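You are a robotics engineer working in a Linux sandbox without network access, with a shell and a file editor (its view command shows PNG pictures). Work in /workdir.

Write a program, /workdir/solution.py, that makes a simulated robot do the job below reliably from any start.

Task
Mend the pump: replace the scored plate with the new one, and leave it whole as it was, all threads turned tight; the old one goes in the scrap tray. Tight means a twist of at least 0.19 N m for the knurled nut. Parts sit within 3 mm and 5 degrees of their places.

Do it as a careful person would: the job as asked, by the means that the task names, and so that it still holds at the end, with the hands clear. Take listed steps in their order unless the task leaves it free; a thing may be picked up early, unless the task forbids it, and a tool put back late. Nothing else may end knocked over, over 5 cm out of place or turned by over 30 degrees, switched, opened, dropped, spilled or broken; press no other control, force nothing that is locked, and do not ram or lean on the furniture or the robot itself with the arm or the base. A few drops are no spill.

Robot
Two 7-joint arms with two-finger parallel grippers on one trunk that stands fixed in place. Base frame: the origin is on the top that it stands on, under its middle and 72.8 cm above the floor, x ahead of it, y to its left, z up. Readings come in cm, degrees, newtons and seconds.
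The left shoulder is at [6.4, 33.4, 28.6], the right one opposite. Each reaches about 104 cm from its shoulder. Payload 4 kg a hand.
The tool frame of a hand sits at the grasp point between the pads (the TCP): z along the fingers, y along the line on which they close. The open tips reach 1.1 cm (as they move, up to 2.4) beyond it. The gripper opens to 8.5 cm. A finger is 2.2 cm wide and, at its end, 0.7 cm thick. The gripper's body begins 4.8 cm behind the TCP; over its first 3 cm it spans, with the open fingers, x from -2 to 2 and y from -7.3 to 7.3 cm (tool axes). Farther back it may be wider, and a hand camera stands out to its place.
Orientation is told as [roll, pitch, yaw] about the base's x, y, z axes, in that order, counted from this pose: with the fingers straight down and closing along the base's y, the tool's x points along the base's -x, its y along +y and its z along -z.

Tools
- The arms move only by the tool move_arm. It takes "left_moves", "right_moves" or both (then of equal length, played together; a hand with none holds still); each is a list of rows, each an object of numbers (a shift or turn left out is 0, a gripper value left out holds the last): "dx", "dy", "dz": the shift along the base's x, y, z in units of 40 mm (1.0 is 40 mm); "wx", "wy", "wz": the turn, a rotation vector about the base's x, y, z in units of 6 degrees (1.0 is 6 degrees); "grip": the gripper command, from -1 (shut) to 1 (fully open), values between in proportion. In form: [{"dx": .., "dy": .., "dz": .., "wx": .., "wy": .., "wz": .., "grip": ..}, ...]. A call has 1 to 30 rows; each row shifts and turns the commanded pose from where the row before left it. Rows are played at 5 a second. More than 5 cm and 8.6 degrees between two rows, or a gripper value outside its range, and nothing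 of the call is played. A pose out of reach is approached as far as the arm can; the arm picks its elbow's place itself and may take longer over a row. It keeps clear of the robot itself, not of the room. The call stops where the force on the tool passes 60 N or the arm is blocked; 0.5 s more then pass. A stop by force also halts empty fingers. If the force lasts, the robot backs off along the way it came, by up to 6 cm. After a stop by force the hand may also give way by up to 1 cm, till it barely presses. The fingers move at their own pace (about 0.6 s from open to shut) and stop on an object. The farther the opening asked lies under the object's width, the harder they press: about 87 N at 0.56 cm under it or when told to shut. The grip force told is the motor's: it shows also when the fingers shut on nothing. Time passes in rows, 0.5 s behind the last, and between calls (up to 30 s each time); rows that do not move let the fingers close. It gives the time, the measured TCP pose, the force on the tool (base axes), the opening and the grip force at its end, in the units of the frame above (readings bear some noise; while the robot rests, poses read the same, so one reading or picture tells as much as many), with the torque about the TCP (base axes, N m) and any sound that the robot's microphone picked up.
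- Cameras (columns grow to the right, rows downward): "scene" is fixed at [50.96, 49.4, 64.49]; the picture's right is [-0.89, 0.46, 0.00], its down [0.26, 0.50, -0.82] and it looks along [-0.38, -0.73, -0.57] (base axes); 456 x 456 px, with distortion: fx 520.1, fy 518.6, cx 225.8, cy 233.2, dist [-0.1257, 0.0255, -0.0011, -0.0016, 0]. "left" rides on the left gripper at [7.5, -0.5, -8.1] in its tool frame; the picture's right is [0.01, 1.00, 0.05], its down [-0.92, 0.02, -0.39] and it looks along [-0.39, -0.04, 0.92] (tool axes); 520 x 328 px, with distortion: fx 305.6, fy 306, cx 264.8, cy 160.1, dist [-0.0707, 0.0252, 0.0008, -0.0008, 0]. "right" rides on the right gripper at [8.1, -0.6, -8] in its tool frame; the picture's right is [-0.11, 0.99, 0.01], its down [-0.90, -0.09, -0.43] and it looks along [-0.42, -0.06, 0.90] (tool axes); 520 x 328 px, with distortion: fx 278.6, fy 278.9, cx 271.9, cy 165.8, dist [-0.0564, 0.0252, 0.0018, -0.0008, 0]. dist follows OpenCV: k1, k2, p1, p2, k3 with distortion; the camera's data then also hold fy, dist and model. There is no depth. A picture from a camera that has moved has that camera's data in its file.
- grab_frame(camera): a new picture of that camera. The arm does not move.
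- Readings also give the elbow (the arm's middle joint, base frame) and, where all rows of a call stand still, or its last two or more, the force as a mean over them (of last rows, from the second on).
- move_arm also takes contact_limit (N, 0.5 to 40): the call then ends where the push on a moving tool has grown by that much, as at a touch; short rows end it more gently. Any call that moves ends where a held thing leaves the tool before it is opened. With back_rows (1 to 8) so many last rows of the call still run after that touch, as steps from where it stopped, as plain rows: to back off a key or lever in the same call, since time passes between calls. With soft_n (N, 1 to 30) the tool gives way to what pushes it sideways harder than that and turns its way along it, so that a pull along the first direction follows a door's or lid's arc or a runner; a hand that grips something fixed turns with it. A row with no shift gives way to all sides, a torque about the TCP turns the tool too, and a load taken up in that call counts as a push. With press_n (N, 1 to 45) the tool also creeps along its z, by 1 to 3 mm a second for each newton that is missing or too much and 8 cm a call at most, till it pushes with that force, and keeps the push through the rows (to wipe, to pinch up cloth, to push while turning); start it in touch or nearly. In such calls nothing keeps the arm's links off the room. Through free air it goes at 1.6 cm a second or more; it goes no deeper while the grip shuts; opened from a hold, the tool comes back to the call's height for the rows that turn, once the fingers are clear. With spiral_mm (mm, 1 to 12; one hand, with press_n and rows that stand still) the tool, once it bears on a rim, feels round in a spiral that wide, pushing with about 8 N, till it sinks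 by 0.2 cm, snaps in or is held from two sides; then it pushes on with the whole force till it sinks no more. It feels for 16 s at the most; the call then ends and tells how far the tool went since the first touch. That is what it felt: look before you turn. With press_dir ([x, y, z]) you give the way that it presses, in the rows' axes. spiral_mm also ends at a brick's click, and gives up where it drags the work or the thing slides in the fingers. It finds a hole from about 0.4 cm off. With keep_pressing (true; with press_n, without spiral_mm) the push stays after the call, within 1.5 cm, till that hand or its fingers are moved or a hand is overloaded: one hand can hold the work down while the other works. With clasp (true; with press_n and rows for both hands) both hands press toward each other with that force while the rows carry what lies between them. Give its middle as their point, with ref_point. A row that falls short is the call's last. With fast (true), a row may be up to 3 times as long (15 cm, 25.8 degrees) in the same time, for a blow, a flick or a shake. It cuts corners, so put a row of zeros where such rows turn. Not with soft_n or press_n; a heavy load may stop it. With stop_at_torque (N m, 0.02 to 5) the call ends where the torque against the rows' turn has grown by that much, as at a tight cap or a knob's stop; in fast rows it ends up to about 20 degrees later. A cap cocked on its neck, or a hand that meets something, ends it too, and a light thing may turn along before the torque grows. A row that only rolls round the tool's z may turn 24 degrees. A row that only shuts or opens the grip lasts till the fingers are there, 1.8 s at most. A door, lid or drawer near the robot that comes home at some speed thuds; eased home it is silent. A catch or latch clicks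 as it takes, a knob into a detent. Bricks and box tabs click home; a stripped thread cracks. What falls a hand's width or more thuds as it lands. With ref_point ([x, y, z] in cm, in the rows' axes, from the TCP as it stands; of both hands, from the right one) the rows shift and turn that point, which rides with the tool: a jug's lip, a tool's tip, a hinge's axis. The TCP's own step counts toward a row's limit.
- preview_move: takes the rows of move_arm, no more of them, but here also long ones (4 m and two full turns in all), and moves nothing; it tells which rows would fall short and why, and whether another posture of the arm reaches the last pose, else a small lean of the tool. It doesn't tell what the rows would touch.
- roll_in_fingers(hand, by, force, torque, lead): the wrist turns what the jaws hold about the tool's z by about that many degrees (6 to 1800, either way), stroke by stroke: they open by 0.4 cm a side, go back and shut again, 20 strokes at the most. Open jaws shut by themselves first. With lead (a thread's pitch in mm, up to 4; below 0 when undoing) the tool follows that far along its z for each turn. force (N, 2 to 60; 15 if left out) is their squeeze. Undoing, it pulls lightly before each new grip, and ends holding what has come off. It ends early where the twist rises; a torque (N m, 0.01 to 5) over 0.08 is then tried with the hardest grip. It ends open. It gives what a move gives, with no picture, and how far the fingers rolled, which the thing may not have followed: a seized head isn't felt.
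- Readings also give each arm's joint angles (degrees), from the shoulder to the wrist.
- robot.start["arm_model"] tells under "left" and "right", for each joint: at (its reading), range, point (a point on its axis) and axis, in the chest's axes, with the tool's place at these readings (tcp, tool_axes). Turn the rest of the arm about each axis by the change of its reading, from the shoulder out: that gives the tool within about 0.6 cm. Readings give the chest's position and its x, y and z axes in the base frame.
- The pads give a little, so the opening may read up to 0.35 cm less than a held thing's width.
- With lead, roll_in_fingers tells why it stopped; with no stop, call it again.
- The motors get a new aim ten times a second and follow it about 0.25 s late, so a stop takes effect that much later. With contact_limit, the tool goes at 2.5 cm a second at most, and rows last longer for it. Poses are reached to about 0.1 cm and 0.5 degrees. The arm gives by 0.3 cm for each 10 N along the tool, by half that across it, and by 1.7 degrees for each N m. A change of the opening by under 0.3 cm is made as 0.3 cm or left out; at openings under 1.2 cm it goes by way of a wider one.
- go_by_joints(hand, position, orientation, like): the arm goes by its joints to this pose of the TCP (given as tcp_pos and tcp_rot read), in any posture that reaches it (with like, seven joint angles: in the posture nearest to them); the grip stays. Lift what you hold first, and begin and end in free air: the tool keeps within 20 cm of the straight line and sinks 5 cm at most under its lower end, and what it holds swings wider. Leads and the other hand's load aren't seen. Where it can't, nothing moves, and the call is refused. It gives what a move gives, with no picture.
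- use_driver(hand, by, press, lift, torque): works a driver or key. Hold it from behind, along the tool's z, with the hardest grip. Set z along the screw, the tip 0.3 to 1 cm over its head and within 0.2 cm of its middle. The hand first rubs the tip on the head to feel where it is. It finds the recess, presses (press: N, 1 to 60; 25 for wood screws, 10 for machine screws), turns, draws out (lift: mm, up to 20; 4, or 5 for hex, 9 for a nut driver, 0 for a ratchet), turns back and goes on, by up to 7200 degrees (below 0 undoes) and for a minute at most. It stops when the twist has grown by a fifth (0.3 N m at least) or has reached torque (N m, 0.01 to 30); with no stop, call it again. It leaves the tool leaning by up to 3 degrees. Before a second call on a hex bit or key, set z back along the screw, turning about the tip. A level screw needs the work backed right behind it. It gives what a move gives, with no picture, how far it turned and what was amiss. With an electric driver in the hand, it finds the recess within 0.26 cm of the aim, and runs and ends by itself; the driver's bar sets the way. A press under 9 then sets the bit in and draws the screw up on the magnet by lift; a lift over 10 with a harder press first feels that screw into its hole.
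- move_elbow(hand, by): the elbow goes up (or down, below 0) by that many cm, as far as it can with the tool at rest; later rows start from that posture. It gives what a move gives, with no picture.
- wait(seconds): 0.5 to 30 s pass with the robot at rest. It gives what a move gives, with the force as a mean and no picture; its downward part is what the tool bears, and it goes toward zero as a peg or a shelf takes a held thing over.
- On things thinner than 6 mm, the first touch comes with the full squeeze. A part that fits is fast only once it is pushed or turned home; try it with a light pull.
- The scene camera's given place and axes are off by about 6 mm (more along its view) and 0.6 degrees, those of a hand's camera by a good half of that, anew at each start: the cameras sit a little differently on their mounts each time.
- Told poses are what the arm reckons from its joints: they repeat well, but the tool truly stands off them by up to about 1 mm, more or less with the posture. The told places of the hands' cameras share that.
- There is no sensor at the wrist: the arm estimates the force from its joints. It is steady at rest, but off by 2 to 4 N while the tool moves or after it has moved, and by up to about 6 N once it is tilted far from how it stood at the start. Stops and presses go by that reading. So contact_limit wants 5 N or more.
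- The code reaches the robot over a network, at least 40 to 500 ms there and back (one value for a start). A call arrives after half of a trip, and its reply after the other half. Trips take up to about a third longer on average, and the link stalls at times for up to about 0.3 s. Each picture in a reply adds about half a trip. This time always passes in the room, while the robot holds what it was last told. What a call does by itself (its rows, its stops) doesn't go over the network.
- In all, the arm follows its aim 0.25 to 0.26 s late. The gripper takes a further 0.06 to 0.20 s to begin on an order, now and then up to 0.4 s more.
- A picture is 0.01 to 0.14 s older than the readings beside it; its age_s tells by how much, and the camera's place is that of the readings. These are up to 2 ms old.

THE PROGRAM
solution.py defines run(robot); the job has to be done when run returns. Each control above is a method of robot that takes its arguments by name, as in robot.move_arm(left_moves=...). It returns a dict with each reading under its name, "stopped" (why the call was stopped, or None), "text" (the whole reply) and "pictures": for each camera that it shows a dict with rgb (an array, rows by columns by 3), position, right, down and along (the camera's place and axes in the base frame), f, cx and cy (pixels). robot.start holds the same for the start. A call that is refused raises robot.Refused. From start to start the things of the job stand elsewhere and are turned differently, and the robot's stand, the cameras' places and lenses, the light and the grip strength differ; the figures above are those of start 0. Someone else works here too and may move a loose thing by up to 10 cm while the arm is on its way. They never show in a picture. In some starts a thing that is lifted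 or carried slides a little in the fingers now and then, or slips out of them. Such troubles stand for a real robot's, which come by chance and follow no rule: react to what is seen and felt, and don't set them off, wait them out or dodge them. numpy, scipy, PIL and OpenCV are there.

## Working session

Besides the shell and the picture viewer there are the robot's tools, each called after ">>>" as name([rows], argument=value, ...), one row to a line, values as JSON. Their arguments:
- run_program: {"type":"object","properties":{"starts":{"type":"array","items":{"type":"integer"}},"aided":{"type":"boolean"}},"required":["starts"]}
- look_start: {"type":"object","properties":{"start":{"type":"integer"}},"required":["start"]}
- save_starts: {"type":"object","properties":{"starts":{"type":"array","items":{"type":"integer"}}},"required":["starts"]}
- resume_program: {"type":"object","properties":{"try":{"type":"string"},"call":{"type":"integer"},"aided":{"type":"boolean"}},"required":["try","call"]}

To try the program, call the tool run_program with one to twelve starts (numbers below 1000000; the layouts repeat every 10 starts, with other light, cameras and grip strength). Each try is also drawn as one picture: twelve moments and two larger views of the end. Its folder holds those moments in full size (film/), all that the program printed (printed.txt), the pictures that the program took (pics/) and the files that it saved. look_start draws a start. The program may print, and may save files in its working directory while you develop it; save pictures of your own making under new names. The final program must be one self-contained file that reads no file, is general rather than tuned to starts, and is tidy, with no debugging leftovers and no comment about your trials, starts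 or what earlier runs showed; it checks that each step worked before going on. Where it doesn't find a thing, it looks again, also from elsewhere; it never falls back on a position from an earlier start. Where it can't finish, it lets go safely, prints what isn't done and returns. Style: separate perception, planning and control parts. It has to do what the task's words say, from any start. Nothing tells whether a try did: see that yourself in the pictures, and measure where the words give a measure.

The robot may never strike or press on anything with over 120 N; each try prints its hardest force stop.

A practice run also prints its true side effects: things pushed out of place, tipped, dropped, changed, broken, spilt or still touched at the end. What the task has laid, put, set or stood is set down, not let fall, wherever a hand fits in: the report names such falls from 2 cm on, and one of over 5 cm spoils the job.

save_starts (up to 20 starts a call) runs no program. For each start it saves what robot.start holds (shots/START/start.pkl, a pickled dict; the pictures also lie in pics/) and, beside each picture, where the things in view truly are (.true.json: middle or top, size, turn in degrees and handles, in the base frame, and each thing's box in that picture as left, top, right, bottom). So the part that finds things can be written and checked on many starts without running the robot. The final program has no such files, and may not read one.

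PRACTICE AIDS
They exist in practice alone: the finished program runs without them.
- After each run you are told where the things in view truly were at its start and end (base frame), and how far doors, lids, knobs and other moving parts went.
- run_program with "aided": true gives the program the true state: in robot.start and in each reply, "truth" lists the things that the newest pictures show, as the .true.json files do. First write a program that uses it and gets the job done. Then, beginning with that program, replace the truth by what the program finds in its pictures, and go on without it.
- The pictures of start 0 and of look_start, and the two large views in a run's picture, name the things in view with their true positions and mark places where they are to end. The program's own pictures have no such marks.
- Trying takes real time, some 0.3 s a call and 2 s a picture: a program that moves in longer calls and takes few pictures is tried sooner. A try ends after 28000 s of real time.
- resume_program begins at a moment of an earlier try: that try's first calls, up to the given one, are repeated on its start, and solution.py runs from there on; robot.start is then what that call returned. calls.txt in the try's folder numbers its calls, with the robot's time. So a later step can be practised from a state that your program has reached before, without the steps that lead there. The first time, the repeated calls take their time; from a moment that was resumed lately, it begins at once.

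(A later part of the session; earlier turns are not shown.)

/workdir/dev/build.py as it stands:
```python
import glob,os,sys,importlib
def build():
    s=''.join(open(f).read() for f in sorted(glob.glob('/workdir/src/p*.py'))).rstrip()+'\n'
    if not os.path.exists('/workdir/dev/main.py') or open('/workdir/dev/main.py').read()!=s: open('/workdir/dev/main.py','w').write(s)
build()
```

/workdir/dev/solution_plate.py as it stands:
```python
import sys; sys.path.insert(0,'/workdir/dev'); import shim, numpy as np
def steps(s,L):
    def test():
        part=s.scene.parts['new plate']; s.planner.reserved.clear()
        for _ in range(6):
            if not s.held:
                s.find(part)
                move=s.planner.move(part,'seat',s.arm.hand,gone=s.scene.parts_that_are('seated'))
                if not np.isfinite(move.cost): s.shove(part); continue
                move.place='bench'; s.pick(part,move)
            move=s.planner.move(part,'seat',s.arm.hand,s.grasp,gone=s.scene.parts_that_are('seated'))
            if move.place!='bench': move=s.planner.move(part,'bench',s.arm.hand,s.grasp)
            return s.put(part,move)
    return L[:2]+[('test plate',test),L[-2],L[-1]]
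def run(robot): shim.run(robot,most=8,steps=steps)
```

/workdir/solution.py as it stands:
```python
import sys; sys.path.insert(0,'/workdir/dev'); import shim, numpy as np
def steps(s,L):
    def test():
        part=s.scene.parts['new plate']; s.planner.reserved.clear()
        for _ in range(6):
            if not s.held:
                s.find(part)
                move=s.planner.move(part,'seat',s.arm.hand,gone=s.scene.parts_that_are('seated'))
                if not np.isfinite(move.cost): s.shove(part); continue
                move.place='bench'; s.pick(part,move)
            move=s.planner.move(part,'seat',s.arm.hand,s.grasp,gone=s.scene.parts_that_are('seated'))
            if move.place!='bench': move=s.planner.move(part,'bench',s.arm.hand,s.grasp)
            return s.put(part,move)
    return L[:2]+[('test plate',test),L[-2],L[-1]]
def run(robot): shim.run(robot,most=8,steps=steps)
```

```bash
cd /workdir && cat dev/shim.py
```

```text
"""dev harness: wraps the program with logging"""
import sys, os, time, json, pickle, traceback, importlib.util, functools
import numpy as np, cv2
np.set_printoptions(precision=2,suppress=True,linewidth=200)
NAMES={'cover':'pump cover','coupling':'shaft coupling','first nut':'knurled nut','second nut':'knurled nut','pump':'pump base'}
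def load():
    src=open('/workdir/dev/main.py').read(); open('prog.py','w').write(src)
    spec=importlib.util.spec_from_file_location('main','prog.py'); M=importlib.util.module_from_spec(spec); sys.modules['main']=M; spec.loader.exec_module(M); return M
class Stop(BaseException): pass
class R:
    """logging robot"""
    def __init__(s,robot): s.r=robot; s.start=robot.start; s.Refused=robot.Refused; s.t=robot.start.get('time',0); s.n=0; s.truth=[]; s.f=None; s.t0=time.time()
    fuse=None; arm=None
    def burn(s,kw):
        '''practice only: open the fingers part way through a carry'''
        if not s.arm.loaded: s.fuse=None; return
        rows=kw[s.arm.hand+'_moves']
        for k,r in enumerate(rows):
            s.fuse-=4*np.linalg.norm([r.get(a,0) for a in ('dx','dy','dz')])
            if s.fuse<0 and 'contact_limit' not in kw:
                kw[s.arm.hand+'_moves']=rows[:min(k,26)]+[dict(r,grip=min(1,2*(s.arm.opening+1.2)/8.5-1)),{'dx':0},{'dx':0},{'dx':0}]; s.fuse=None; s.spent=True; print('INJECTED DROP'); return
    def __getattr__(s,name):
        if name.startswith('__'): raise AttributeError(name)
        def call(**kw):
            s.n+=1
            if name=='move_arm' and s.fuse is not None: s.burn(kw)
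            try: r=getattr(s.r,name)(**kw)
            except s.Refused as e: print('      REFUSED',name,str(kw)[:200],e); raise
            s.t=r.get('time',s.t)
            if name=='grab_frame':
                s.f=sorted((a for a in os.listdir('pics') if a.endswith('png')),key=lambda a:int(a.split('_')[0]))[-1]; s.truth=r.get('truth') or []
                if s.truth: json.dump(s.truth,open('pics/'+s.f[:-4]+'.true.json','w'))
            elif name=='preview_move':
                if 'fall short' in r['text']: print('      PREVIEW',r['text'][:400])
            else:
                h=kw.get('hand') or ('left' if 'left_moves' in kw else 'right' if 'right_moves' in kw else getattr(s,'_h','left')); h=h if isinstance(h,str) else 'left'; s._h=h
                rows=kw.get(h+'_moves',[]); o={k:v for k,v in kw.items() if not k.endswith('moves') and k not in('hand','position','orientation','like')}
                x=[k for k in r if 'reach' in k]
                print(f"      #{s.n} {s.t:.1f} {h[0]} {name if not rows else len(rows)} {o or ''}",np.array(r[h+'_tcp_pos']),np.array(r[h+'_tcp_rot']),'F',np.array(r[h+'_ft_force']).round(),'Mz',r[h+'_moment'][2],'w',r[h+'_grip_width'],r[h+'_gripper_force'],'q',np.round(r[h+'_joint angles']).astype(int),('STOP '+r['stopped'][:60]) if r['stopped'] else '',('HEARD '+str(r['heard'])) if r.get('heard') else '',x or '')
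            r.pop('truth',None)
            return r
        return call
def P(M,p): return f"({p[0,3]:.2f},{p[1,3]:.2f},{p[2,3]:.2f} h{M.heading(p):.1f} t{M.tilt(p):.1f})" if p is not None else 'None'
def instrument(M,rb,dump=True):
    def err(th):
        ts=[t for t in rb.truth if t['name']==NAMES.get(th.name,th.name) and 'centre' in t]
        if not ts or th.pose is None: return ''
        t=min(ts,key=lambda t:np.linalg.norm(t['centre']-th.centre)); per=getattr(getattr(th,'design',None),'period',360)
        return f"ERR {th.centre-t['centre']} yaw {(M.heading(th.pose)-t['yaw']+per/2)%per-per/2:.1f} truetilt {t.get('tilt')}"
    def wrap(cls,name,after=None,before=None):
        f=getattr(cls,name)
        @functools.wraps(f)
        def g(*a,**k):
            if before: before(*a,**k)
            t=time.process_time(); r=f(*a,**k)
            if after: after(r,time.process_time()-t,*a,**k)
            return r
        setattr(cls,name,g)
    sup=[]
    wrap(M,'fit',after=lambda r,t,*a,**k:sup.append(r.support))
    def S():
        o=f"{sup[0]:.2f}/{max(sup):.2f}/{sup[-1]:.2f}x{len(sup)}" if sup else '-'; sup.clear(); return o
    def nm(a): return a.name if hasattr(a,'name') else f"Move({a.cost:.0f},{a.hand},{a.place},{P(M,a.goal)})" if isinstance(a,M.Move) else P(M,a) if getattr(a,'shape',0)==(4,4) else '' if isinstance(a,M.View) else getattr(a,'__name__',None) or str(np.round(a,2) if isinstance(a,(float,np.ndarray)) else a)
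    def keep(sc,v,th):
        with open('seen.pkl','ab') as f: pickle.dump((rb.f,th.name,th.pose,sc.scale,[(t.name,t.pose,getattr(t,'state','')) for t in sc.things()+sc.parts_that_are('held')]),f)
    for n in ('spot','spot_held'):
        wrap(M.Scene,n,before=lambda *a,**k:sup.clear(),after=lambda r,t,sc,part,v,*a,n=n,**k:(print('   ',rb.f,n,part.name,r,S(),part.state,P(M,part.pose),f"rise {sc.rise_of(part):.2f}" if part.state=='seated' else '',err(part),f"{t:.1f}s"),keep(sc,v,part)))
    for n in ('spot_pump','shows_pump','pump_stands_flat'):
        wrap(M.Scene,n,before=lambda *a,**k:sup.clear(),after=lambda r,t,sc,v,n=n:(print('   ',rb.f,n,r,S(),P(M,sc.pump.pose),err(sc.pump),f"{t:.1f}s"),keep(sc,v,sc.pump)))
    def located(r,t,sc,part,views,near,radius):
        print('   ',rb.f,'locate',part.name,len(views),radius,*[f"| {m.support:.2f} {P(M,m.pose)} {err(M.replace(part,pose=m.pose)) if k<2 else ''}" for k,m in enumerate(r[:3])],f"{t:.0f}s"); keep(sc,None,part)
    wrap(M.Scene,'locate',after=located)
    wrap(M.Scene,'match_pump',after=lambda r,t,sc,*a:print('   ',rb.f,'match_pump',f"{r.support:.2f}",P(M,r.pose),f"{t:.1f}s"))
    wrap(M.Scene,'spot_tray',after=lambda r,t,sc,*a:print('   ',rb.f,'tray',r,P(M,sc.tray.pose),r and sc.tray.shape.corners.max(0)*2,[x for x in rb.truth if 'tray' in x['name']]))
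    wrap(M.Scene,'sightings',after=lambda r,t,*a:print('    sightings',[P(M,p) for p in r],f"{t:.1f}s"))
    wrap(M,'calibrate',after=lambda r,t,*a:print('    calib',r[0][:3,3],M.rotation_between(np.eye(4),r[0]),P(M,r[1]),r[2]))
    for n in ('move','station','shove'):
        if n!='slide': wrap(M.Planner,n,after=lambda r,t,pl,*a,n=n,**k:print('    plan',n,*[nm(x) for x in a[:2]],nm(r),f"{t:.1f}s"))
    def look(r,t,arm):
        pickle.dump((arm.white,arm.correction,arm.pose,arm.opening),open('pics/'+rb.f[:-4]+'.pk','wb'))
    wrap(M.Arm,'look',after=look)
    for cls,ns in ((M.Mover,'calibrate find find_pump find_tray look_at look_at_pump'),(M.Fitter,'pick put insert close_on slide_pump unscrew screw_down tighten comes_off shove set_down loosen recover')):
        for n in ns.split():
            if hasattr(cls,n): wrap(cls,n,before=lambda s,*a,n=n,**k:print(' ',n,*[nm(x) for x in a]))
    def lit(s,part):
        if rb.drops and not rb.spent and rb.rng.random()<rb.drops: rb.fuse=rb.rng.uniform(4,26); rb.arm=s.arm
    wrap(M.Fitter,'take_up',before=lit)
    def step(s,f,*a):
        rb.spent=False
        if dump: save(s,rb,f'state_{rb.n}.pkl')
        print(f"STEP #{rb.n} t={rb.t:.0f} real={time.time()-rb.t0:.0f},{__import__('resource').getrusage(0).ru_maxrss>>10}MB",nm(f),*[nm(x) for x in a])
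        if rb.until and rb.until in ' '.join([nm(f),*[nm(x) for x in a]]): raise Stop()
    wrap(M.Fitter,'attempt',before=step)
    def mis(s,msg):
        Exception.__init__(s,msg); print(f'MISHAP #{rb.n}',msg); rb.mishaps+=1
        if rb.mishaps>rb.most: raise Stop()
    M.Mishap.__init__=mis
    M.View.__getstate__=lambda v:{k:x for k,x in v.__dict__.items() if k in('picture','white','told_pose','pose','clear')}
    M.Shape.__reduce__=lambda s:(M.Shape,(s.prisms,))
    M.Design.__reduce__=lambda d:(design,([k for k,v in [*M.DESIGNS.items(),("rest",M.REST)] if v is d][0],))
def design(k): return sys.modules['main'].DESIGNS.get(k) or sys.modules['main'].REST
import gzip
class Pk(pickle.Pickler):
    def persistent_id(s,o): return 'robot' if isinstance(o,R) else None
def save(rep,rb,f):
    ov=rep.overviews
    if rep.station is not None: rep.overviews=[]
    with gzip.open(f,'wb',1) as o: Pk(o).dump(rep)
    rep.overviews=ov
def restore(f,rb=None):
    class U(pickle.Unpickler):
        def persistent_load(s,i): return rb
    return U(gzip.open(f,'rb')).load()
def run(robot,until=None,most=12,resume=None,first=None,drops=0,steps=None):
    out=sys.stdout; sys.stdout=open('log.txt','w',buffering=1)
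    M=load(); rb=R(robot); rb.until=until; rb.mishaps=0; rb.most=most; rb.drops=drops; rb.rng=np.random.default_rng(); instrument(M,rb)
    try:
        if steps:
            old=M.Repair.steps; M.Repair.steps=lambda s:steps(s,old(s))
        if resume:
            rep=restore(resume,rb); rb.n=int(resume.split('_')[-1][:-4]); M.Repair.__init__=lambda s,r:s.__dict__.update(rep.__dict__)
            all_steps=M.Repair.steps
            M.Repair.steps=lambda s:(lambda L:L[[first in w[0] for w in L].index(True):])(all_steps(s))
        M.run(rb)
    except Stop: print('STOPPED BY HARNESS')
    except Exception: traceback.print_exc(file=sys.stdout)
    print(f'END t={rb.t:.0f} real={time.time()-rb.t0:.0f}'); sys.stdout=out
```

```bash
cd /workdir && sed -n 325,470p src/p5_control.py
```

```text
        scene = self.scene
        hints = scene.sightings(scene.assembly, self.overviews, scene.level, np.arange(0, 360, 10))[:4]
        for pose in hints + [shift(*place, scene.level) for place in scene.bench.stations([25, 0])]:
            target = pose[:3, 3] + 4 * UP
            self.unfold(self.hand_to_see(target))
            view = self.look_at(target, 30)
            scene.stand_pump(scene.on_bench(pose))
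            match = scene.match_pump(view, 14, np.arange(0, 360, 8), FREE)
            if match.support > SURE and tilt(match.pose) < 8 and abs(match.pose[2, 3]) < 5:
                scene.stand_pump(scene.on_bench(match.pose))
                scene.map_bench(self.overviews + [view], scene.things())
                return
            scene.forget_pump()
        raise Mishap("the pump isn't to be seen")

    def find_tray(self):
        """Look for the tray where it was or seems to be, from several sides; else all over the bench."""
        scene = self.scene
        hinted = scene.tray.pose is not None or scene.spot_tray(self.overviews)
        for place in [scene.tray.centre[:2]] if hinted else scene.bench.stations(scene.pump.centre):
            target, views = np.append(place, scene.level + TRAY_HEIGHT), []
            self.use(self.hand_to_see(target))
            for facing in (None, 0, 120, 240) if hinted else (None,):
                views.append(self.look_at(target, 32, facing))
                views[-1].clear = views[-1].sight_past(scene.parts_that_are("held"))
                if scene.spot_tray(views):
                    self.overviews += views
                    return
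        scene.tray.pose = None
        raise Mishap("the scrap tray isn't to be seen")

    def find_rest(self):
        """Look for the new plate's rest where it was last, and then all over the bench."""
        scene = self.scene

        def shows_near(target, radius):
            self.use(self.hand_to_see(target))
            return scene.spot_rest([self.look_at(target, 30)], target, radius)

        for place in [scene.rest.centre, *at_height(scene.bench.stations(scene.rest.centre + 5), scene.level)]:
            with contextlib.suppress(OutOfReach):
                if shows_near(place, 22) and shows_near(scene.rest.centre, 6):
                    return
        raise Missing("the plate rest isn't to be seen on the bench")

    def find(self, part):
        """Look for a part: where it was last or seems to be, and then all over the bench."""
        scene, dismissed = self.scene, []
        if part.pose is None:
            hints = scene.sightings(part.shape, self.overviews, scene.level + 1, np.arange(0, 180, 10))[:4]
        else:
            hints = [part.pose]
        targets = [pose[:3, 3] for pose in hints or [scene.pump.pose]]
        for target in targets + list(at_height(scene.bench.stations(targets[0] + 5), scene.level)):
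            views, matches = self.seek(part, target, 30, 22)
            for match in distinct(dismissed + matches, 2)[len(dismissed):][:3]:
                dismissed.append(match)
                if part.is_round or match.support < BEYOND_DOUBT:
                    match = best_of(self.seek(part, replace(part, pose=match.pose).centre, 21, 1.5)[1])
                if match.support > (SEEN if part.is_round else SURE):
                    scene.place(part, match.pose)
                    scene.spot_neighbours(part, views)
                    scene.spot_rest(views, part.centre, part.shape.radius + 6)  # it may bar the fingers
                    self.overviews += views
                    return
        raise Missing(f"the {part.name} isn't to be seen on the bench")

    def seek(self, part, target, distance, radius):
        """Looks from all round a target, and the matches of a part in them. For a plate, one clear look will do."""
        views, matches = [], []
        self.use(self.hand_to_see(target))
        outward = bearing(target[:2] - COLUMNS[self.arm.hand])
        for facings in ([None], outward + np.array([-115, 0, 115])):
            for facing in facings:
                with contextlib.suppress(OutOfReach):
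                    views.append(self.look_at(target, distance, facing))
            if len(views) > part.is_round:
                matches = self.scene.locate(part, views, target, radius)
            if best_of(matches).support > BEYOND_DOUBT:
                break
        return views, matches


class Fitter(Mover):
    """Handles the pump's parts."""
    ATTEMPTS = 16

    def __init__(self, robot):
        super().__init__(robot)
        self.hold_down = 10  # the force on a nut that keeps the pump from turning on the bench
        self.twists = {}  # those measured on each nut
        self.misses = 0  # how often the held part failed to go into its seat
        self.troubles = (Mishap, robot.Refused, ValueError, IndexError)  # the last two come of an empty search

    def attempt(self, step, *arguments):
        """Do a step, anew after each mishap. Raises the last mishap if it never works."""
        failures = 0
        self.planner.refused.clear()
        while True:
            try:
                if failures:
                    self.recover()
                return step(*arguments)
            except self.troubles as trouble:
                failures += self.ATTEMPTS // 2 if isinstance(trouble, Missing) else 1
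                if failures >= self.ATTEMPTS:
                    raise
                print(f"Trying anew, as {trouble}.")

    def recover(self):
        """Take note of a dropped part, bring the hand up into free air, and see whether the pump was moved."""
        arm, part = self.arm, self.held
        if not arm:
            return
        if part and not arm.loaded:
            self.scene.drop(part, arm.pose @ inverse(self.grasp))
            self.held = self.pump_seen_by = None
            arm.wait(2.0)
        if not self.held and (part or arm.squeeze > 3 or arm.pressed):
            arm.grip(min(arm.opening + 1.2, FULLY_OPEN))
        self.rise()
        if arm.level is not None and not self.pump_seen_by:
            with contextlib.suppress(Mishap):
                self.look_at_pump()

    def rise(self, least=0.0):
        """Lift the hand and its load clear of the things; where the other arm bars that, a little away from it."""
        arm = self.arm
        target = self.above(shift(z=least) @ arm.pose)
        if difference(arm.pose, target)[0] < 0.3:
            return
        away = shift(*unit(arm.pose[:2, 3] + COLUMNS[arm.hand] - sum(COLUMNS.values())))
        if self.held:
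            if not any(arm.ease_to(pose, 0.4, self.held.wriggle) for pose in (target, away @ target)):
                raise Mishap(f"the {self.held.name} doesn't come free")
            return
        try:
            arm.go(target, within=0.3)
        except Mishap:
            arm.go(away @ target, within=0.5)

    def see(self, part, within=np.inf):
        """Look at a part from here, where it should not be farther off than given."""
        view, before = self.look(), part.pose
        if difference(part.pose, self.scene.seat_of(part))[0] < 3:
            self.check_pump(view)
```

```bash
cd /workdir && cat src/p4_plan.py
```

```text
# ======================================================================================
# Planning
# ======================================================================================
# Costs are weighed against each other as cm of travel; what can't be done costs infinitely much.

def ramp(value, easy, limit):
    """A cost that is nil up to the easy value, grows toward the limit, and is infinite past it."""
    share = (value - easy) / (limit - easy)
    return np.where(share > 1, np.inf, 20 * np.maximum(share, 0) ** 2)


def wrist_of(hand, tools):
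    """The wrist's place from the shoulder."""
    return tools[..., :3, 3] - WRIST_TO_TCP * tools[..., :3, 2] - at_height(COLUMNS[hand], SHOULDER_LEVEL)


def twist_of(hand, tools):
    """The way that the hand's camera faces, from the way that the arm points."""
    return wrapped(heading(tools @ FINGERS_DOWN) - bearing(wrist_of(hand, tools)))


def posture_cost(hand, tools):
    """How near the arm comes to its limits, and to the trunk, with its elbow up."""
    wrist = wrist_of(hand, tools)
    span, outward = length(wrist), unit(wrist[..., :2])
    kink = np.arccos(np.clip((FOREARM ** 2 + span ** 2 - UPPER_ARM ** 2) / (2 * FOREARM * span), -1, 1))
    slope = np.arcsin(wrist[..., 2] / span) - kink
    forearm = at_height(outward * np.cos(slope)[..., None], np.sin(slope))
    bend = np.degrees(np.arccos(np.clip((forearm * tools[..., :3, 2]).sum(-1), -1, 1)))
    other = sum(COLUMNS.values()) - COLUMNS[hand]
    to_pole, to_column = (length(place - outward * np.clip(outward @ place, 0, length(wrist[..., :2]))[..., None])
                          for place in (-COLUMNS[hand], other - COLUMNS[hand]))
    gripper = apply(tools, np.array([[2.0, 0.0, -9.0]]))[..., 0, :2] - other
    lean = tilt(tools @ FINGERS_DOWN)
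    return (ramp(span, 29, 25.5) + ramp(span, 69.5, 72.3) + ramp(bend, 24, 11) + ramp(bend, 100, 114)
            + ramp(np.abs(twist_of(hand, tools)) + lean / 2, 135, 165) + ramp(np.abs(bearing(wrist)), 140, 170)
            + ramp(to_pole, 9, 5.5) + ramp(to_column, 14, 10.5) + ramp(length(gripper), 14.8, 13.8)
            + ramp(lean, 45, 62) + 0.3 * lean)


def finger_points(opening):
    """Points on the ends of the fingers, in the tool's frame."""
    inner, tip = opening / 2, fingertip(opening)
    profile = [(inner, tip), (inner + 0.7, tip), (inner + 1.1, tip - 1.9), (inner + 1.55, tip - 2.9),
               (inner + 2.0, tip - 3.8), (inner + 2.6, tip - 4.4), (inner + 3.1, tip - 5.0)]
    return np.array([(x, side * y, z) for x in np.linspace(-1.1, 1.1, 4) for side in (-1, 1) for y, z in profile])


WRIST_POINTS = np.vstack([at_height(4.8 * direction(np.arange(0, 360, 45)), z) for z in (-9.0, -17.0, -26.0, -35.0)])
HAND_POINTS = np.vstack([  # the gripper's body, the cameras, and the wrist
    at_height(lattice([-2.0, 2.0], np.linspace(-7.3, 7.3, 9)), -4.8).reshape(-1, 3),
    at_height(lattice(np.linspace(4.5, 10.3, 4), [-2.0, 0.0, 2.0]), -6.8).reshape(-1, 3),
    at_height(lattice([7.2], [-4.6, 4.6]), -13.5).reshape(-1, 3),
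    WRIST_POINTS,
])
TO_TRUNK = Map.distance_to(Map.relief([ROBOT], 0) > 100)


def widened(layer, radius):
    size = 2 * round(radius / Map.STEP) + 1
    return cv2.dilate(layer, cv2.getStructuringElement(cv2.MORPH_ELLIPSE, (size, size)))


class Terrain:
    """What the tool has to keep clear of: the known things, and as much as unknown clutter could rise."""

    def __init__(self, scene, without=(), ghosts=()):
        bench = scene.bench
        self.known = Map.relief([*scene.things(without), *ghosts, ROBOT], scene.level)
        if scene.rest.state == "loose" and scene.rest not in without:  # with a margin, or its thin base would pass for bench
            self.known = np.maximum(self.known, widened(Map.relief([scene.rest], scene.level - 1), Map.STEP) + 0.3)
        self.near = widened(self.known, 0.8)
        self.clutter = scene.level + widened(scene.clutter, 1.6)
        self.tops = widened(np.where(self.known < 100, self.known, scene.level), 1.2)
        self.feared = np.maximum(self.tops, self.clutter)
        self.room = Map.distance_to(~bench.free | (self.known > scene.level + 0.1))
        self.inland = Map.distance_to(~bench.inside) - Map.distance_to(bench.inside)

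    def cost(self, hand, tools, opening):
        """The cost of having the tool at each of these poses."""
        costs = np.array(posture_cost(hand, tools))
        usable, fingers = np.isfinite(costs), finger_points(opening)
        hand_in, wrist_in = (np.maximum(1.5 - headroom(self.clutter, tools[usable], points), 0)
                             for points in (HAND_POINTS, WRIST_POINTS))
        costs[usable] += (ramp(headroom(self.known, tools[usable], fingers), -0.1, -0.35)
                          + 5 * (headroom(self.near, tools[usable], fingers) < -0.35)
                          + ramp(headroom(self.near, tools[usable], HAND_POINTS), 1.2, 0.3)
                          + 4 * hand_in + ramp(hand_in, 9.5, 15.5) + 5 * wrist_in ** 2)
        return costs

    def opening_at(self, tool, width):
        """How wide the fingers can stand at this pose, round something of this width."""
        roomy = widened(self.known, Map.STEP)
        gaps = [gap for gap in (1.6, 2.4) if headroom(roomy, tool, finger_points(width + gap)) > -0.1]
        return min(width + max(gaps, default=0.9), FULLY_OPEN)

    def above(self, tools, opening, load, wary=True):
        """The tool's poses, raised till the hand and its load are clear of the things; if wary, of clutter too."""
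        points = np.vstack([finger_points(opening), HAND_POINTS, load])
        return shift(z=np.maximum(1.5 - headroom(self.feared if wary else self.tops, tools, points), 0)) @ tools

    def route(self, hand, start, goal, opening, load):
        """The tool's way to a goal: round the arm's own column, and over what stands between.

        A load may slip, so it stays low, and over bare bench where it can.
        """
        best, least = None, np.inf
        for bulge in disc_of_points(22, 5.5):
            tools = swing(hand, start, goal, bulge)
            if len(load):
                tools[1:-1, 2, 3] = 0
            heights = self.above(tools, opening, load)[:, 2, 3]
            tools[:, 2, 3] = ndimage.maximum_filter1d(ndimage.grey_closing(heights, 9), 3)
            way, under = np.vstack([[start], tools, [goal]]), Map.cells(tools[:, :3, 3])
            hand_gaps, load_gaps = (ramp(TO_TRUNK[Map.cells(apply(tools[1:-1], points))].min(1, initial=9), 3, 0.1)
                                    for points in (HAND_POINTS, load))
            strain = np.minimum(hand_gaps, 100).sum() + np.minimum(posture_cost(hand, tools[2:-2]), 1000).max(initial=0)
            risk = 2 * heights.max() + (self.room[under] < 1).sum() + 0.1 * np.maximum(8 - self.inland[under], 0).sum()
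            cost = length(np.diff(way[:, :3, 3], axis=0)).sum() + load_gaps.sum() + strain + risk * (1 if len(load) else 0.1)
            if cost < least:
                best, least = way, cost
        return best


def swing(hand, start, goal, bulge):
    """Close poses from the start to the goal as the arm's joints would pass them, but for a sideways bulge."""
    ends = np.array([start, goal])
    wrists, twists = wrist_of(hand, ends)[:, :2], twist_of(hand, ends)
    azimuths = bearing(wrists)
    leans = turn(z=-azimuths) @ ends @ FINGERS_DOWN @ turn(z=-twists)
    values = np.column_stack([length(wrists), azimuths, twists, ends[:, 2, 3],
                              Rotation.from_matrix(leans[:, :3, :3]).as_rotvec(degrees=True)])
    count = 3 + int(np.abs(values[1] - values[0]) @ [1, 1, 0.15, 0, 0.3, 0.3, 0] + 2 * length(bulge))
    radius, azimuth, twist, height, *lean = np.linspace(*values, count).T
    tools = turn(z=azimuth) @ turn(*lean) @ turn(z=twist) @ FINGERS_DOWN
    wrists = COLUMNS[hand] + radius[:, None] * direction(azimuth) + np.outer(np.sin(np.linspace(0, np.pi, count)), bulge)
    tools[:, :3, 3] = at_height(wrists + WRIST_TO_TCP * tools[:, :2, 2], height)
    return tools


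def upper_side(part, up):
    """The bearing, in its own frame, of the side of a tipped part that points most along a vector."""
    if part.is_round:
        return bearing(up) * (length(up[:2]) > 0.08)
    return np.copysign(90, up[1])


def grasps_of(part, spins=range(0, 360, 15), leans=None):
    """The ways to take the part across, and their costs. The hand can lean about the line on which it closes.

    Where room is short, the fingers may hold a thick plate by its upper part, and a round part by their corners;
    and they may stand more upright than a plate that leans on something.
    """
    design = part.design
    if part.is_round:
        leans = leans or (np.arange(-180, 180, 7.5) if tilt(part.pose) > 20 else np.arange(-45, 46, 15))
        choices = spins, leans, [0], [0], [0, 0.5, -0.5] if tilt(part.pose) > 20 else [0], [0]
    else:
        cants = [0, 13, -13, 18, -18] if abs(part.pose[2, 1]) > 0.2 else [0]
        choices = [0, 180], np.arange(-40, 41, 5), range(-4, 5), {0, max(part.shape.solids[0].high - 0.7, 0)}, [0], cants
    spin, lean, along, shallow, aside, cant = np.array(list(itertools.product(*choices)), float).T
    pinch, (cosine, sine) = np.where(aside, 0.3, design.pinch), direction(lean).T
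    low, high = design.grip_level * part.scale, design.grip_top * part.scale
    depth = pinch * np.abs(cosine) + 1.1 * np.abs(sine)
    level = low + depth + shallow - part.width / 2 * np.abs(direction(cant)[:, 1])
    if part.is_round:
        level = np.where(cosine > -0.3, np.minimum(level, high - 0.45), np.maximum(high - depth - 0.1, low + 0.3))
    grasps = (shift(along, 0, level) @ turn(z=spin) @ turn(x=cant) @ turn(y=lean) @ FINGERS_DOWN
              @ shift(aside, 0, pinch - fingertip(part.width)))
    x, y, z = apply(inverse(grasps), part.shape.corners).T
    clash = ((np.abs(x) < 1.05) & (np.abs(y) > part.width / 2 + 0.15) & (z < fingertip(part.width) - 0.05)).any(0)
    costs = 0.7 * np.abs(lean) + 3 * along ** 2 + 30 * shallow + 40 * np.abs(aside) + 4 * np.abs(cant)
    return grasps[~clash], costs[~clash]


def face_grasps_of(part, side):
    """The ways to take a part that has this side up from face to face, and their costs."""
    alongs, leans = ([0], range(-30, 31, 15)) if part.is_round else ([0, 2, -2, 4, -4], range(-40, 41, 10))
    along, lean = np.array(list(itertools.product(alongs, leans)), float).T
    tip = -0.6 if part.is_round else part.width / 2 - 1.2
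    on_side = turn(y=-90) @ turn(z=-side) @ shift(*-part.shape.middle)
    grasps = (inverse(on_side) @ shift(0, along, tip) @ turn(x=lean) @ turn(z=[90, -90])[:, None] @ FINGERS_DOWN
              @ shift(z=-fingertip(part.shape.height)))
    return grasps.reshape(-1, 4, 4), np.tile(150 + 0.7 * np.abs(lean) + 3 * along ** 2, 2)


@dataclass
class Move:
    """One carry of a part: by which hand, held how, and to where."""
    cost: float
    hand: str = None
    grasp: np.ndarray = None
    goal: np.ndarray = None
    place: str = None  # "seat", "tray", "bench", or the plate rest's "home"; none for a slide or a shove


def cheapest(moves):
    return min(moves, key=lambda move: move.cost, default=Move(np.inf))


class Planner:
    """Chooses hands, grasps, viewpoints and places on the bench."""
    CHANGE_OF_HANDS, CHANGE_OF_GRASP, TURNED_ROUND = 25, 70, 120

    def __init__(self, scene):
        self.scene = scene
        self.reserved = {}  # room on the bench that is kept for a part
        self.refused = []  # poses of a hand where something went wrong

    def costs(self, terrain, hand, tools, opening):
        costs = terrain.cost(hand, tools, opening)
        for other, pose in self.refused:
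            alike = (length((tools - pose)[..., :2, 3]) < 3) & (length((tools - pose)[..., :3, 0]) < 0.4)
            costs = costs + 40 * alike * (other == hand)
        return costs

    def holding_costs(self, terrain, hand, part, poses, grasps):
        """The cost of each of the grasps of a part, at a pose or at each of several."""
        tools, widths = poses[..., None, :, :] @ grasps, part.width_in(grasps)
        costs = np.zeros(tools.shape[:-2])
        for width in np.unique(widths):
            costs[..., widths == width] = self.costs(terrain, hand, tools[..., widths == width, :, :], width + 0.9)
        return costs

    def bare_spot(self, hand, tool):
        """The tool's pose for a touch of the bare bench near the pump, with the fingers nearly shut."""
        terrain = Terrain(self.scene)
        places = Map.PLACES[::5, ::5][terrain.room[::5, ::5] > 0]
        facings = turn(z=bearing(places - COLUMNS[hand]) + twist_of(hand, tool))
        tools = shift(*places.T, self.scene.level + fingertip(3.0)) @ facings @ FINGERS_DOWN
        costs = (self.costs(terrain, hand, tools, 3.0) + length(places - self.scene.pump.centre[:2])
                 + ramp(terrain.room[Map.cells(places)], 8, 4))
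        return tools[costs.argmin()]

    def viewpoint(self, hand, tool, mount, load, target, distance, facing=None):
        """The cost and the tool's pose of a look at the target, past any load; if it can be, from a given side."""
        aim = unit(np.array([0.55 * bool(len(load)), 0, 1]))
        facings = np.arange(0, 360, 15.0)
        leans = turn(*disc_of_points(38, 12.5).T)
        attitudes = (leans[:, None] @ turn(z=facings) @ FINGERS_DOWN).reshape(-1, 4, 4)
        terrain, options = Terrain(self.scene), []
        wanted = heading(tool @ FINGERS_DOWN) if facing is None else facing
        for farther in (0, 5, 12):
            aimed_at = apply(attitudes @ mount, aim[None] * (distance + farther))[:, 0]
            tools = shift(*(target - aimed_at).T) @ attitudes
            raised = terrain.above(tools, FULLY_OPEN, load)[:, 2, 3] - tools[:, 2, 3]
            costs = (self.costs(terrain, hand, tools, FULLY_OPEN) + 2 * farther + 6 * raised
                     + (0.04 if facing is None else 0.3) * np.abs(wrapped(heading(tools @ FINGERS_DOWN) - wanted)))
            options.append((costs.min(), shift(z=raised[costs.argmin()]) @ tools[costs.argmin()]))
        return min(options, key=lambda option: option[0])

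    def goals(self, part, place):
        """The poses that the part may end in, in its seat, at home or in the tray, and their costs."""
        if place == "seat":
            poses = part.twins(self.scene.seat_of(part))
            return poses, self.TURNED_ROUND * (np.arange(len(poses)) > 0) * (not part.is_nut)
        if place == "home":
            x, y, yaw = np.array(list(itertools.product((-1.5, 0, 1.5), (-1.5, 0, 1.5), (-10, 0, 10)))).T
            return self.scene.rest_home @ shift(x, y) @ turn(z=yaw), 20 * np.hypot(x, y) + 3 * np.abs(yaw)
        tray = self.scene.tray
        x, y, yaw, half_turn = np.array(list(itertools.product(range(-2, 3), (-0.5, 0, 0.5), (-6, 0, 6), (0, 180)))).T
        poses = shift(x, y, TRAY_WALL) @ turn(z=yaw + half_turn)
        leeway = (tray.shape.corners.max(0) - np.abs(apply(poses, part.shape.corners)))[..., :2].min((1, 2))
        return tray.pose @ poses, ramp(leeway, 2.5, 1.0) + np.abs(x) + 4 * np.abs(y) + 0.5 * np.abs(yaw)

    def berths(self, part, terrain, near, side):
        """Poses on the free bench for the part, and their costs.

        One that has tipped this side up may be let go aslant, to settle by itself, or be laid on its side first.
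        """
        if part.is_round:
            choices = [(14, 20), (28, 60), (90, 110), (180, 300)] if tilt(part.pose) > 40 else []
        else:
            choices = [(50, 40)] if tilt(part.pose) > 40 else [(9, 20), (18, 30)] if abs(part.pose[2, 1]) > 0.1 else []
        slants, slant_costs = np.array([(0, 0), *choices]).T
        yaws = np.arange(0, 360, 30 if part.is_round else 15) + heading(part.pose) + side
        attitudes = standing(part.shape, (turn(z=yaws)[:, None] @ turn(y=-slants) @ turn(z=-side)).reshape(-1, 4, 4))
        places = Map.PLACES[::5, ::5][terrain.room[::5, ::5] > 3]
        haul, brink = (1.0, 20) if part.is_round else (0.5, 10)  # what can roll stays near, and well inland
        hurdles = widened(terrain.clutter, 3)
        costs = (sum(haul * length(places - point[:2]) + hurdles[Map.cells(np.linspace(point[:2], places, 30))].max(0)
                     for point in near)
                 + np.maximum(brink - terrain.inland[Map.cells(places)], 0)
                 + np.maximum(10 - TO_TRUNK[Map.cells(places)], 0) + 2 * np.maximum(COLUMNS["left"][0] - places[:, 0], 0))
        poses = shift(*places.T, self.scene.level)[:, None] @ attitudes
        room = np.column_stack([terrain.room[Map.cells(places[:, None] + hull[:, :2])].min(1)
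                                for hull in apply(attitudes, part.shape.hull)])
        costs = (costs[:, None] + ramp(room, 5, 1.5) + np.tile(slant_costs, len(yaws))).ravel()
        usable = np.argsort(costs)[:np.isfinite(costs).sum()]
        return poses.reshape(-1, 4, 4)[usable], costs[usable]

    def move(self, part, place, hand_in_use, grasp=None, gone=()):
        """The next carry that brings the part toward a place; by way of the bench, if one grasp won't do.

        A part that is already held comes with its grasp. For a later carry, some things will be gone.
        """
        terrain = Terrain(self.scene, [part, *gone])

        def departures_with(spins):
            if grasp is not None:
                return {hand_in_use: (grasp[None], np.zeros(1))}
            ways, costs = map(np.concatenate, zip(grasps_of(part, spins), face_grasps_of(part, spins[0])))
            return {hand: shortlist(ways, costs + self.holding_costs(terrain, hand, part, part.pose, ways)
                                    + self.CHANGE_OF_HANDS * (hand != hand_in_use)) for hand in COLUMNS}

        side = upper_side(part, part.pose[2])
        departures = departures_with(side + np.arange(0, 360, 15))
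        best, arrivals, near = Move(np.inf), None, [part.centre]
        if place != "bench" and tilt(part.pose) < 40:
            goals, goal_costs = shortlist(*self.goals(part, place), 90)
            best = cheapest(self.carries(terrain, part, departures, goals, goal_costs, place))
            grasps, grasp_costs = grasps_of(part)
            arrivals = {hand: shortlist(grasps, grasp_costs + self.CHANGE_OF_GRASP + (
                self.holding_costs(terrain, hand, part, goals, grasps) + goal_costs[:, None]).min(0))
                for hand in COLUMNS}
            near.append(goals[0, :3, 3])
        elif part.is_round and tilt(part.pose) >= 40:  # it is turned over in the plane of its easiest grasp
            easiest = min(departures.values(), key=lambda departure: departure[1][0])[0][0]
            side = bearing(0.01 * easiest[:, 0] - easiest[:, 2])
            departures = departures_with([side, side + 180])
            onward = grasps_of(part, [side, side + 180], [0, 37.5, -52.5, -67.5, 127.5, -150])
            arrivals = dict.fromkeys(COLUMNS, shortlist(*onward, 36))
        ghosts = [ghost for other, ghost in self.reserved.items() if other is not part]
        for kept_free in (ghosts, []):
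            if best.cost > (self.CHANGE_OF_GRASP if kept_free is ghosts else 1000):
                berths = self.berths(part, Terrain(self.scene, [part], kept_free), near, side)
                best = cheapest([best, self.by_bench(terrain, part, departures, *berths, arrivals)])
        return best

    def carries(self, terrain, part, departures, goals, goal_costs, place):
        """The best carry to each of the goals. Into its seat, a part has to be held squarely."""
        moves = [[Move(np.inf)] for _ in goals]
        for hand, (grasps, grasp_costs) in departures.items():
            costs = (self.holding_costs(terrain, hand, part, goals, grasps) + grasp_costs + goal_costs[:, None]
                     + ramp(np.abs(grasps[:, 2, 1]) * (place == "seat"), 0.1, 0.2))
            for options, goal, row in zip(moves, goals, costs):
                options.append(Move(row.min(), hand, grasps[row.argmin()], goal, place))
        return [cheapest(options) for options in moves]

    def by_bench(self, terrain, part, departures, berths, berth_costs, arrivals):
        """The best carry to a berth from where one of the arrivals, if any are given, can take the part on."""
        best = Move(np.inf)
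        unavoidable = sum(min(costs[0] for _, costs in leg.values()) for leg in (departures, arrivals) if leg)
        for first in range(0, len(berths), 200):
            goals, costs = berths[first:first + 200], berth_costs[first:first + 200]
            if costs[0] + unavoidable >= best.cost:
                break
            if arrivals:
                costs = np.array([move.cost for move in self.carries(terrain, part, arrivals, goals, costs, "bench")])
            best = cheapest([best, *self.carries(terrain, part, departures, goals, costs, "bench")])
        return best

    def reserve(self, errands, hand):
        """Keep room on the bench for the parts that will need it on their way. Tells whether there is a way for all."""
        self.reserved.clear()
        moves = []
        for part, place in errands:
            moves.append(self.move(part, place, hand, gone=self.scene.parts_that_are("seated")))
            if moves[-1].place == "bench":
                fingers = [] if part.is_round else [block(3, part.width + 4, 0, 1, "grey")]
                self.reserved[part] = Thing(part.name, Shape(part.shape.solids + fingers), moves[-1].goal)
        return all(np.isfinite(move.cost) for move in moves)

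    def strokes(self, terrain, hand, nut, pose):
        """The tool's poses along the longest turn that a hand can give a nut at this pose, anticlockwise."""
        facings = bearing(pose[:2, 3] - COLUMNS[hand]) + np.arange(-150, 151, 6)
        height = nut.design.grip_level * nut.scale + fingertip(nut.width)
        tools = shift(*pose[:3, 3] + UP * height) @ turn(z=facings) @ FINGERS_DOWN
        tools = tools[longest_run(self.costs(terrain, hand, tools, nut.width + 0.9) < 35)]
        spare = max(len(tools) - 41, 0) // 2
        return tools[spare:spare + 41]

    def station_cost(self, terrain, hand, pose):
        """How awkward it would be for one hand to work upright on the pump at this pose."""
        cost = 0
        for part in map(self.scene.parts.get, ("first nut", "second nut", "scored plate")):
            if part.is_nut:
                tools = self.strokes(terrain, hand, part, pose @ part.seat)
                cost += ramp(len(tools), 30, 15)
            else:
                tools = pose @ part.seat @ shortlist(*grasps_of(part), 2)[0]
            lifted = shift(z=[0, 9])[:, None] @ tools
            cost += self.costs(terrain, hand, lifted, part.width + 0.9).max(0).min(initial=np.inf)
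        return cost

    def station(self):
        """The hand that is to work on the pump, and where the pump should stand for it."""
        pump = self.scene.pump
        terrain = Terrain(self.scene, [pump, *self.scene.parts_that_are("seated")])
        changes = sorted(itertools.product(disc_of_points(12, 1.5), range(-45, 46, 15)),
                         key=lambda change: 2 * length(change[0]) + 0.3 * abs(change[1]))
        best = Move(np.inf)
        for offset, yaw in changes:
            pose, effort = shift(*offset) @ pump.pose @ turn(z=yaw), 2 * length(offset) + 0.3 * abs(yaw)
            effort += 20 * (effort > 0)
            if effort >= best.cost:
                break
            option = cheapest(Move(effort + self.station_cost(terrain, hand, pose), hand, goal=pose) for hand in COLUMNS)
            if option.cost < best.cost and (not effort or self.can_slide(terrain, pose, option.hand)):
                best = option
        return best

    def can_slide(self, terrain, goal, hand):
        pump = self.scene.pump
        room = terrain.room[Map.cells(apply(between(pump.pose, goal, np.linspace(0, 1, 6)), pump.shape.hull))].min(1)
        return room.min() >= min(room[0], 2) - 0.5 and np.isfinite(self.slide(terrain, goal, hand).cost)

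    def slide(self, terrain, goal, hand_in_use):
        """How to slide the closed pump to a pose by its cover."""
        cover, poses = self.scene.parts["cover"], between(self.scene.pump.pose, goal, np.linspace(0, 1, 6))
        grasps, grasp_costs = grasps_of(cover)
        options = []
        for hand in COLUMNS:
            costs = self.holding_costs(terrain, hand, cover, poses @ cover.seat, grasps).max(0) + grasp_costs
            options.append(Move(costs.min() + self.CHANGE_OF_HANDS * (hand != hand_in_use), hand,
                                grasps[costs.argmin()], goal))
        return cheapest(options)

    def shove(self, part, hand_in_use):
        """How the fingertips can bring a hemmed-in part toward open bench: from behind it, or by bearing on its top."""
        terrain, hull = Terrain(self.scene, [part]), apply(part.pose, part.shape.hull)
        walls = (terrain.known > hull[:, 2].min() + 0.4) | ~self.scene.bench.free
        room = Map.distance_to(walls) - Map.distance_to(~walls)
        to_part = Map.distance_to(Map.relief([part], -np.inf) > -np.inf)
        top = apply(part.pose, 2 * part.shape.middle[None])[0] if tilt(part.pose) < 50 else part.centre + UP * part.width / 2
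        attitudes = (turn(*disc_of_points(30, 15).T)[:, None] @ turn(z=np.arange(0, 360, 30)) @ FINGERS_DOWN
                     @ shift(z=-fingertip(NEARLY_SHUT))).reshape(-1, 4, 4)
        grasps, grasp_costs = grasps_of(part, upper_side(part, part.pose[2]) + np.arange(0, 360, 90))
        options = []
        for angle, distance in itertools.product(heading(part.pose) + np.arange(0, 360, 15), (3, 6, 10)):
            way = at_height(direction(angle), 0.0)
            rooms = np.minimum(room[Map.cells(hull + np.linspace(0, distance, 8)[:, None, None] * way)], 3)
            from_trunk = np.minimum(TO_TRUNK[Map.cells(part.centre + np.outer([0, distance], way))], 16)
            gain = (rooms[-1] - rooms[0]).mean() + (rooms[-1].min() - rooms[0].min()) / 2 + np.diff(from_trunk)[0] / 7
            if gain <= 0 or rooms.min() < min(rooms[0].min(), 0.5) - 0.5 or rooms.mean(1).min() < rooms[0].mean() - 0.2:
                continue
            onward = min(np.min(self.holding_costs(terrain, hand, part, shift(*distance * way) @ part.pose, grasps)
                                + grasp_costs, initial=150) for hand in COLUMNS)
            trail = part.centre - np.arange(0, 12, 0.2)[:, None] * way
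            behind = trail[np.argmax(to_part[Map.cells(trail)] > 1.6)]
            behind[2] = hull[:, 2].min()
            for touch, reach, doubt in ((behind, distance + 0.5, 0), (top, distance, 15)):
                tools = shift(*(touch + np.outer([0, reach / 2, reach], way)).T)[:, None] @ turn(z=angle) @ attitudes
                for hand in COLUMNS:
                    costs = self.costs(terrain, hand, tools, NEARLY_SHUT).max(0) + doubt + 2 * distance - 25 * gain + onward
                    options.append(Move(costs.min() + self.CHANGE_OF_HANDS * (hand != hand_in_use), hand,
                                        inverse(part.pose) @ tools[0, costs.argmin()], shift(*reach * way) @ part.pose))
        return cheapest(options)


def shortlist(poses, costs, count=30):
    best = np.argsort(costs, kind="stable")[:max(1, min(count, np.isfinite(costs).sum()))]
    return poses[best], costs[best]
```

```bash
cd /workdir && python dev/build.py && cp dev/solution_plate.py solution.py
```

```text
(no output)
```

>>> run_program(starts=[288,248,208,268], aided=true)

```text
start 288: the program ran to its end; ended at 288 s after 133 calls; force stops 0; side effects: none; picture: runs/032_start288/film.png
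truly, at the start (base frame, cm): new plate middle [10.6, 3.9, 0.0], turned 99.0 degrees; gear case middle [21.5, -22.6, 4.4], turned 100.0 degrees; seal plate middle [21.5, -22.6, 5.5], turned 100.0 degrees; pump cover middle [21.5, -22.6, 6.4], turned 100.0 degrees; shaft coupling middle [21.8, -24.1, 8.6], turned 100.0 degrees; knurled nut middle [22.6, -28.4, 7.9], turned 70.0 degrees; knurled nut middle [20.5, -16.8, 8.0], turned 102.0 degrees; scored plate middle [21.5, -22.6, 3.3], turned 100.0 degrees; scrap tray top [18.8, -56.5, -0.2], turned 83.0 degrees; scrap tray middle [18.8, -56.5, 1.3], turned 83.0 degrees
truly, at the end (base frame, cm): new plate middle [28.1, -1.1, -0.3], turned 83.0 degrees; gear case middle [21.5, -22.6, 4.4], turned 100.0 degrees; seal plate middle [21.5, -22.6, 5.5], turned 100.0 degrees; pump cover middle [21.5, -22.6, 6.4], turned 100.0 degrees; shaft coupling middle [21.8, -24.1, 8.6], turned 100.0 degrees; knurled nut middle [22.6, -28.4, 7.9], turned 70.0 degrees; knurled nut middle [20.5, -16.8, 8.0], turned 102.0 degrees; scored plate middle [21.5, -22.6, 3.3], turned 100.0 degrees; scrap tray top [18.8, -56.5, -0.2], turned 83.0 degrees

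start 248: the program ran to its end; ended at 319 s after 135 calls; force stops 0; side effects: none; picture: runs/032_start248/film.png
truly, at the start (base frame, cm): new plate middle [10.6, 3.9, 1.1], turned 99.0 degrees; gear case middle [21.5, -22.6, 4.4], turned 100.0 degrees; idler gear middle [21.3, -21.1, 5.3], turned 118.0 degrees; seal plate middle [21.5, -22.6, 5.5], turned 100.0 degrees; pump cover middle [21.5, -22.6, 6.4], turned 100.0 degrees; shaft coupling middle [21.8, -24.0, 8.6], turned 100.0 degrees; knurled nut middle [22.6, -28.4, 7.9], turned 70.0 degrees; knurled nut middle [20.5, -16.8, 8.0], turned 102.0 degrees; scored plate middle [21.5, -22.6, 3.3], turned 100.0 degrees; scrap tray top [18.8, -56.5, -0.2], turned 83.0 degrees; scrap tray middle [18.8, -56.5, 1.3], turned 83.0 degrees; pump base middle [21.5, -22.6, 3.9], turned 100.0 degrees
truly, at the end (base frame, cm): new plate middle [23.8, 1.1, -0.3], turned 100.0 degrees; gear case middle [21.5, -22.6, 4.4], turned 100.0 degrees; idler gear middle [21.3, -21.1, 5.3], turned 118.0 degrees; seal plate middle [21.5, -22.6, 5.5], turned 100.0 degrees; pump cover middle [21.5, -22.6, 6.4], turned 100.0 degrees; shaft coupling middle [21.8, -24.0, 8.6], turned 100.0 degrees; knurled nut middle [22.6, -28.4, 7.9], turned 70.0 degrees; knurled nut middle [20.5, -16.8, 8.0], turned 102.0 degrees; scored plate middle [21.5, -22.6, 3.3], turned 100.0 degrees; scrap tray top [18.8, -56.5, -0.2], turned 83.0 degrees

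start 208: the program ran to its end; ended at 282 s after 136 calls; force stops 0; side effects: none; picture: runs/032_start208/film.png
truly, at the start (base frame, cm): new plate middle [10.5, 3.9, 0.0], turned 99.0 degrees; gear case middle [21.5, -22.6, 4.4], turned 100.0 degrees; idler gear middle [21.3, -21.1, 5.3], turned 118.0 degrees; pump cover middle [21.5, -22.6, 6.4], turned 100.0 degrees; shaft coupling middle [21.8, -24.0, 8.6], turned 100.0 degrees; knurled nut middle [22.6, -28.4, 7.9], turned 70.0 degrees; knurled nut middle [20.5, -16.8, 8.0], turned 102.0 degrees; scrap tray middle [18.8, -56.5, 1.3], turned 83.0 degrees
truly, at the end (base frame, cm): new plate middle [11.9, 19.0, -0.3], turned 9.0 degrees; gear case middle [21.5, -22.6, 4.4], turned 100.0 degrees; idler gear middle [21.3, -21.1, 5.3], turned 118.0 degrees; seal plate middle [21.5, -22.6, 5.5], turned 100.0 degrees; pump cover middle [21.5, -22.6, 6.4], turned 100.0 degrees; shaft coupling middle [21.8, -24.0, 8.6], turned 100.0 degrees; knurled nut middle [22.6, -28.4, 7.9], turned 70.0 degrees; knurled nut middle [20.5, -16.8, 8.0], turned 102.0 degrees; scored plate middle [21.5, -22.6, 3.3], turned 100.0 degrees; scrap tray top [18.8, -56.5, -0.2], turned 83.0 degrees; scrap tray middle [18.8, -56.5, 1.3], turned 83.0 degrees

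start 268: the program ran to its end; ended at 419 s after 179 calls; force stops 0; side effects: none; picture: runs/032_start268/film.png
truly, at the start (base frame, cm): new plate middle [10.6, 3.9, 0.0], turned 99.0 degrees; gear case middle [21.5, -22.6, 4.4], turned 100.0 degrees; seal plate middle [21.5, -22.6, 5.5], turned 100.0 degrees; pump cover middle [21.5, -22.6, 6.4], turned 100.0 degrees; shaft coupling middle [21.8, -24.0, 8.6], turned 100.0 degrees; knurled nut middle [22.6, -28.4, 7.9], turned 70.0 degrees; knurled nut middle [20.5, -16.8, 8.0], turned 102.0 degrees; scored plate middle [21.5, -22.6, 3.3], turned 100.0 degrees; scrap tray middle [18.8, -56.5, 1.3], turned 83.0 degrees
truly, at the end (base frame, cm): new plate middle [24.0, 17.0, -0.3], turned 142.0 degrees; gear case middle [21.5, -22.6, 4.4], turned 100.0 degrees; seal plate middle [21.5, -22.6, 5.5], turned 100.0 degrees; pump cover middle [21.5, -22.6, 6.4], turned 100.0 degrees; shaft coupling middle [21.8, -24.0, 8.6], turned 100.0 degrees; knurled nut middle [22.6, -28.4, 7.9], turned 70.0 degrees; knurled nut middle [20.5, -16.8, 8.0], turned 102.0 degrees; scored plate middle [21.5, -22.6, 3.3], turned 100.0 degrees
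```

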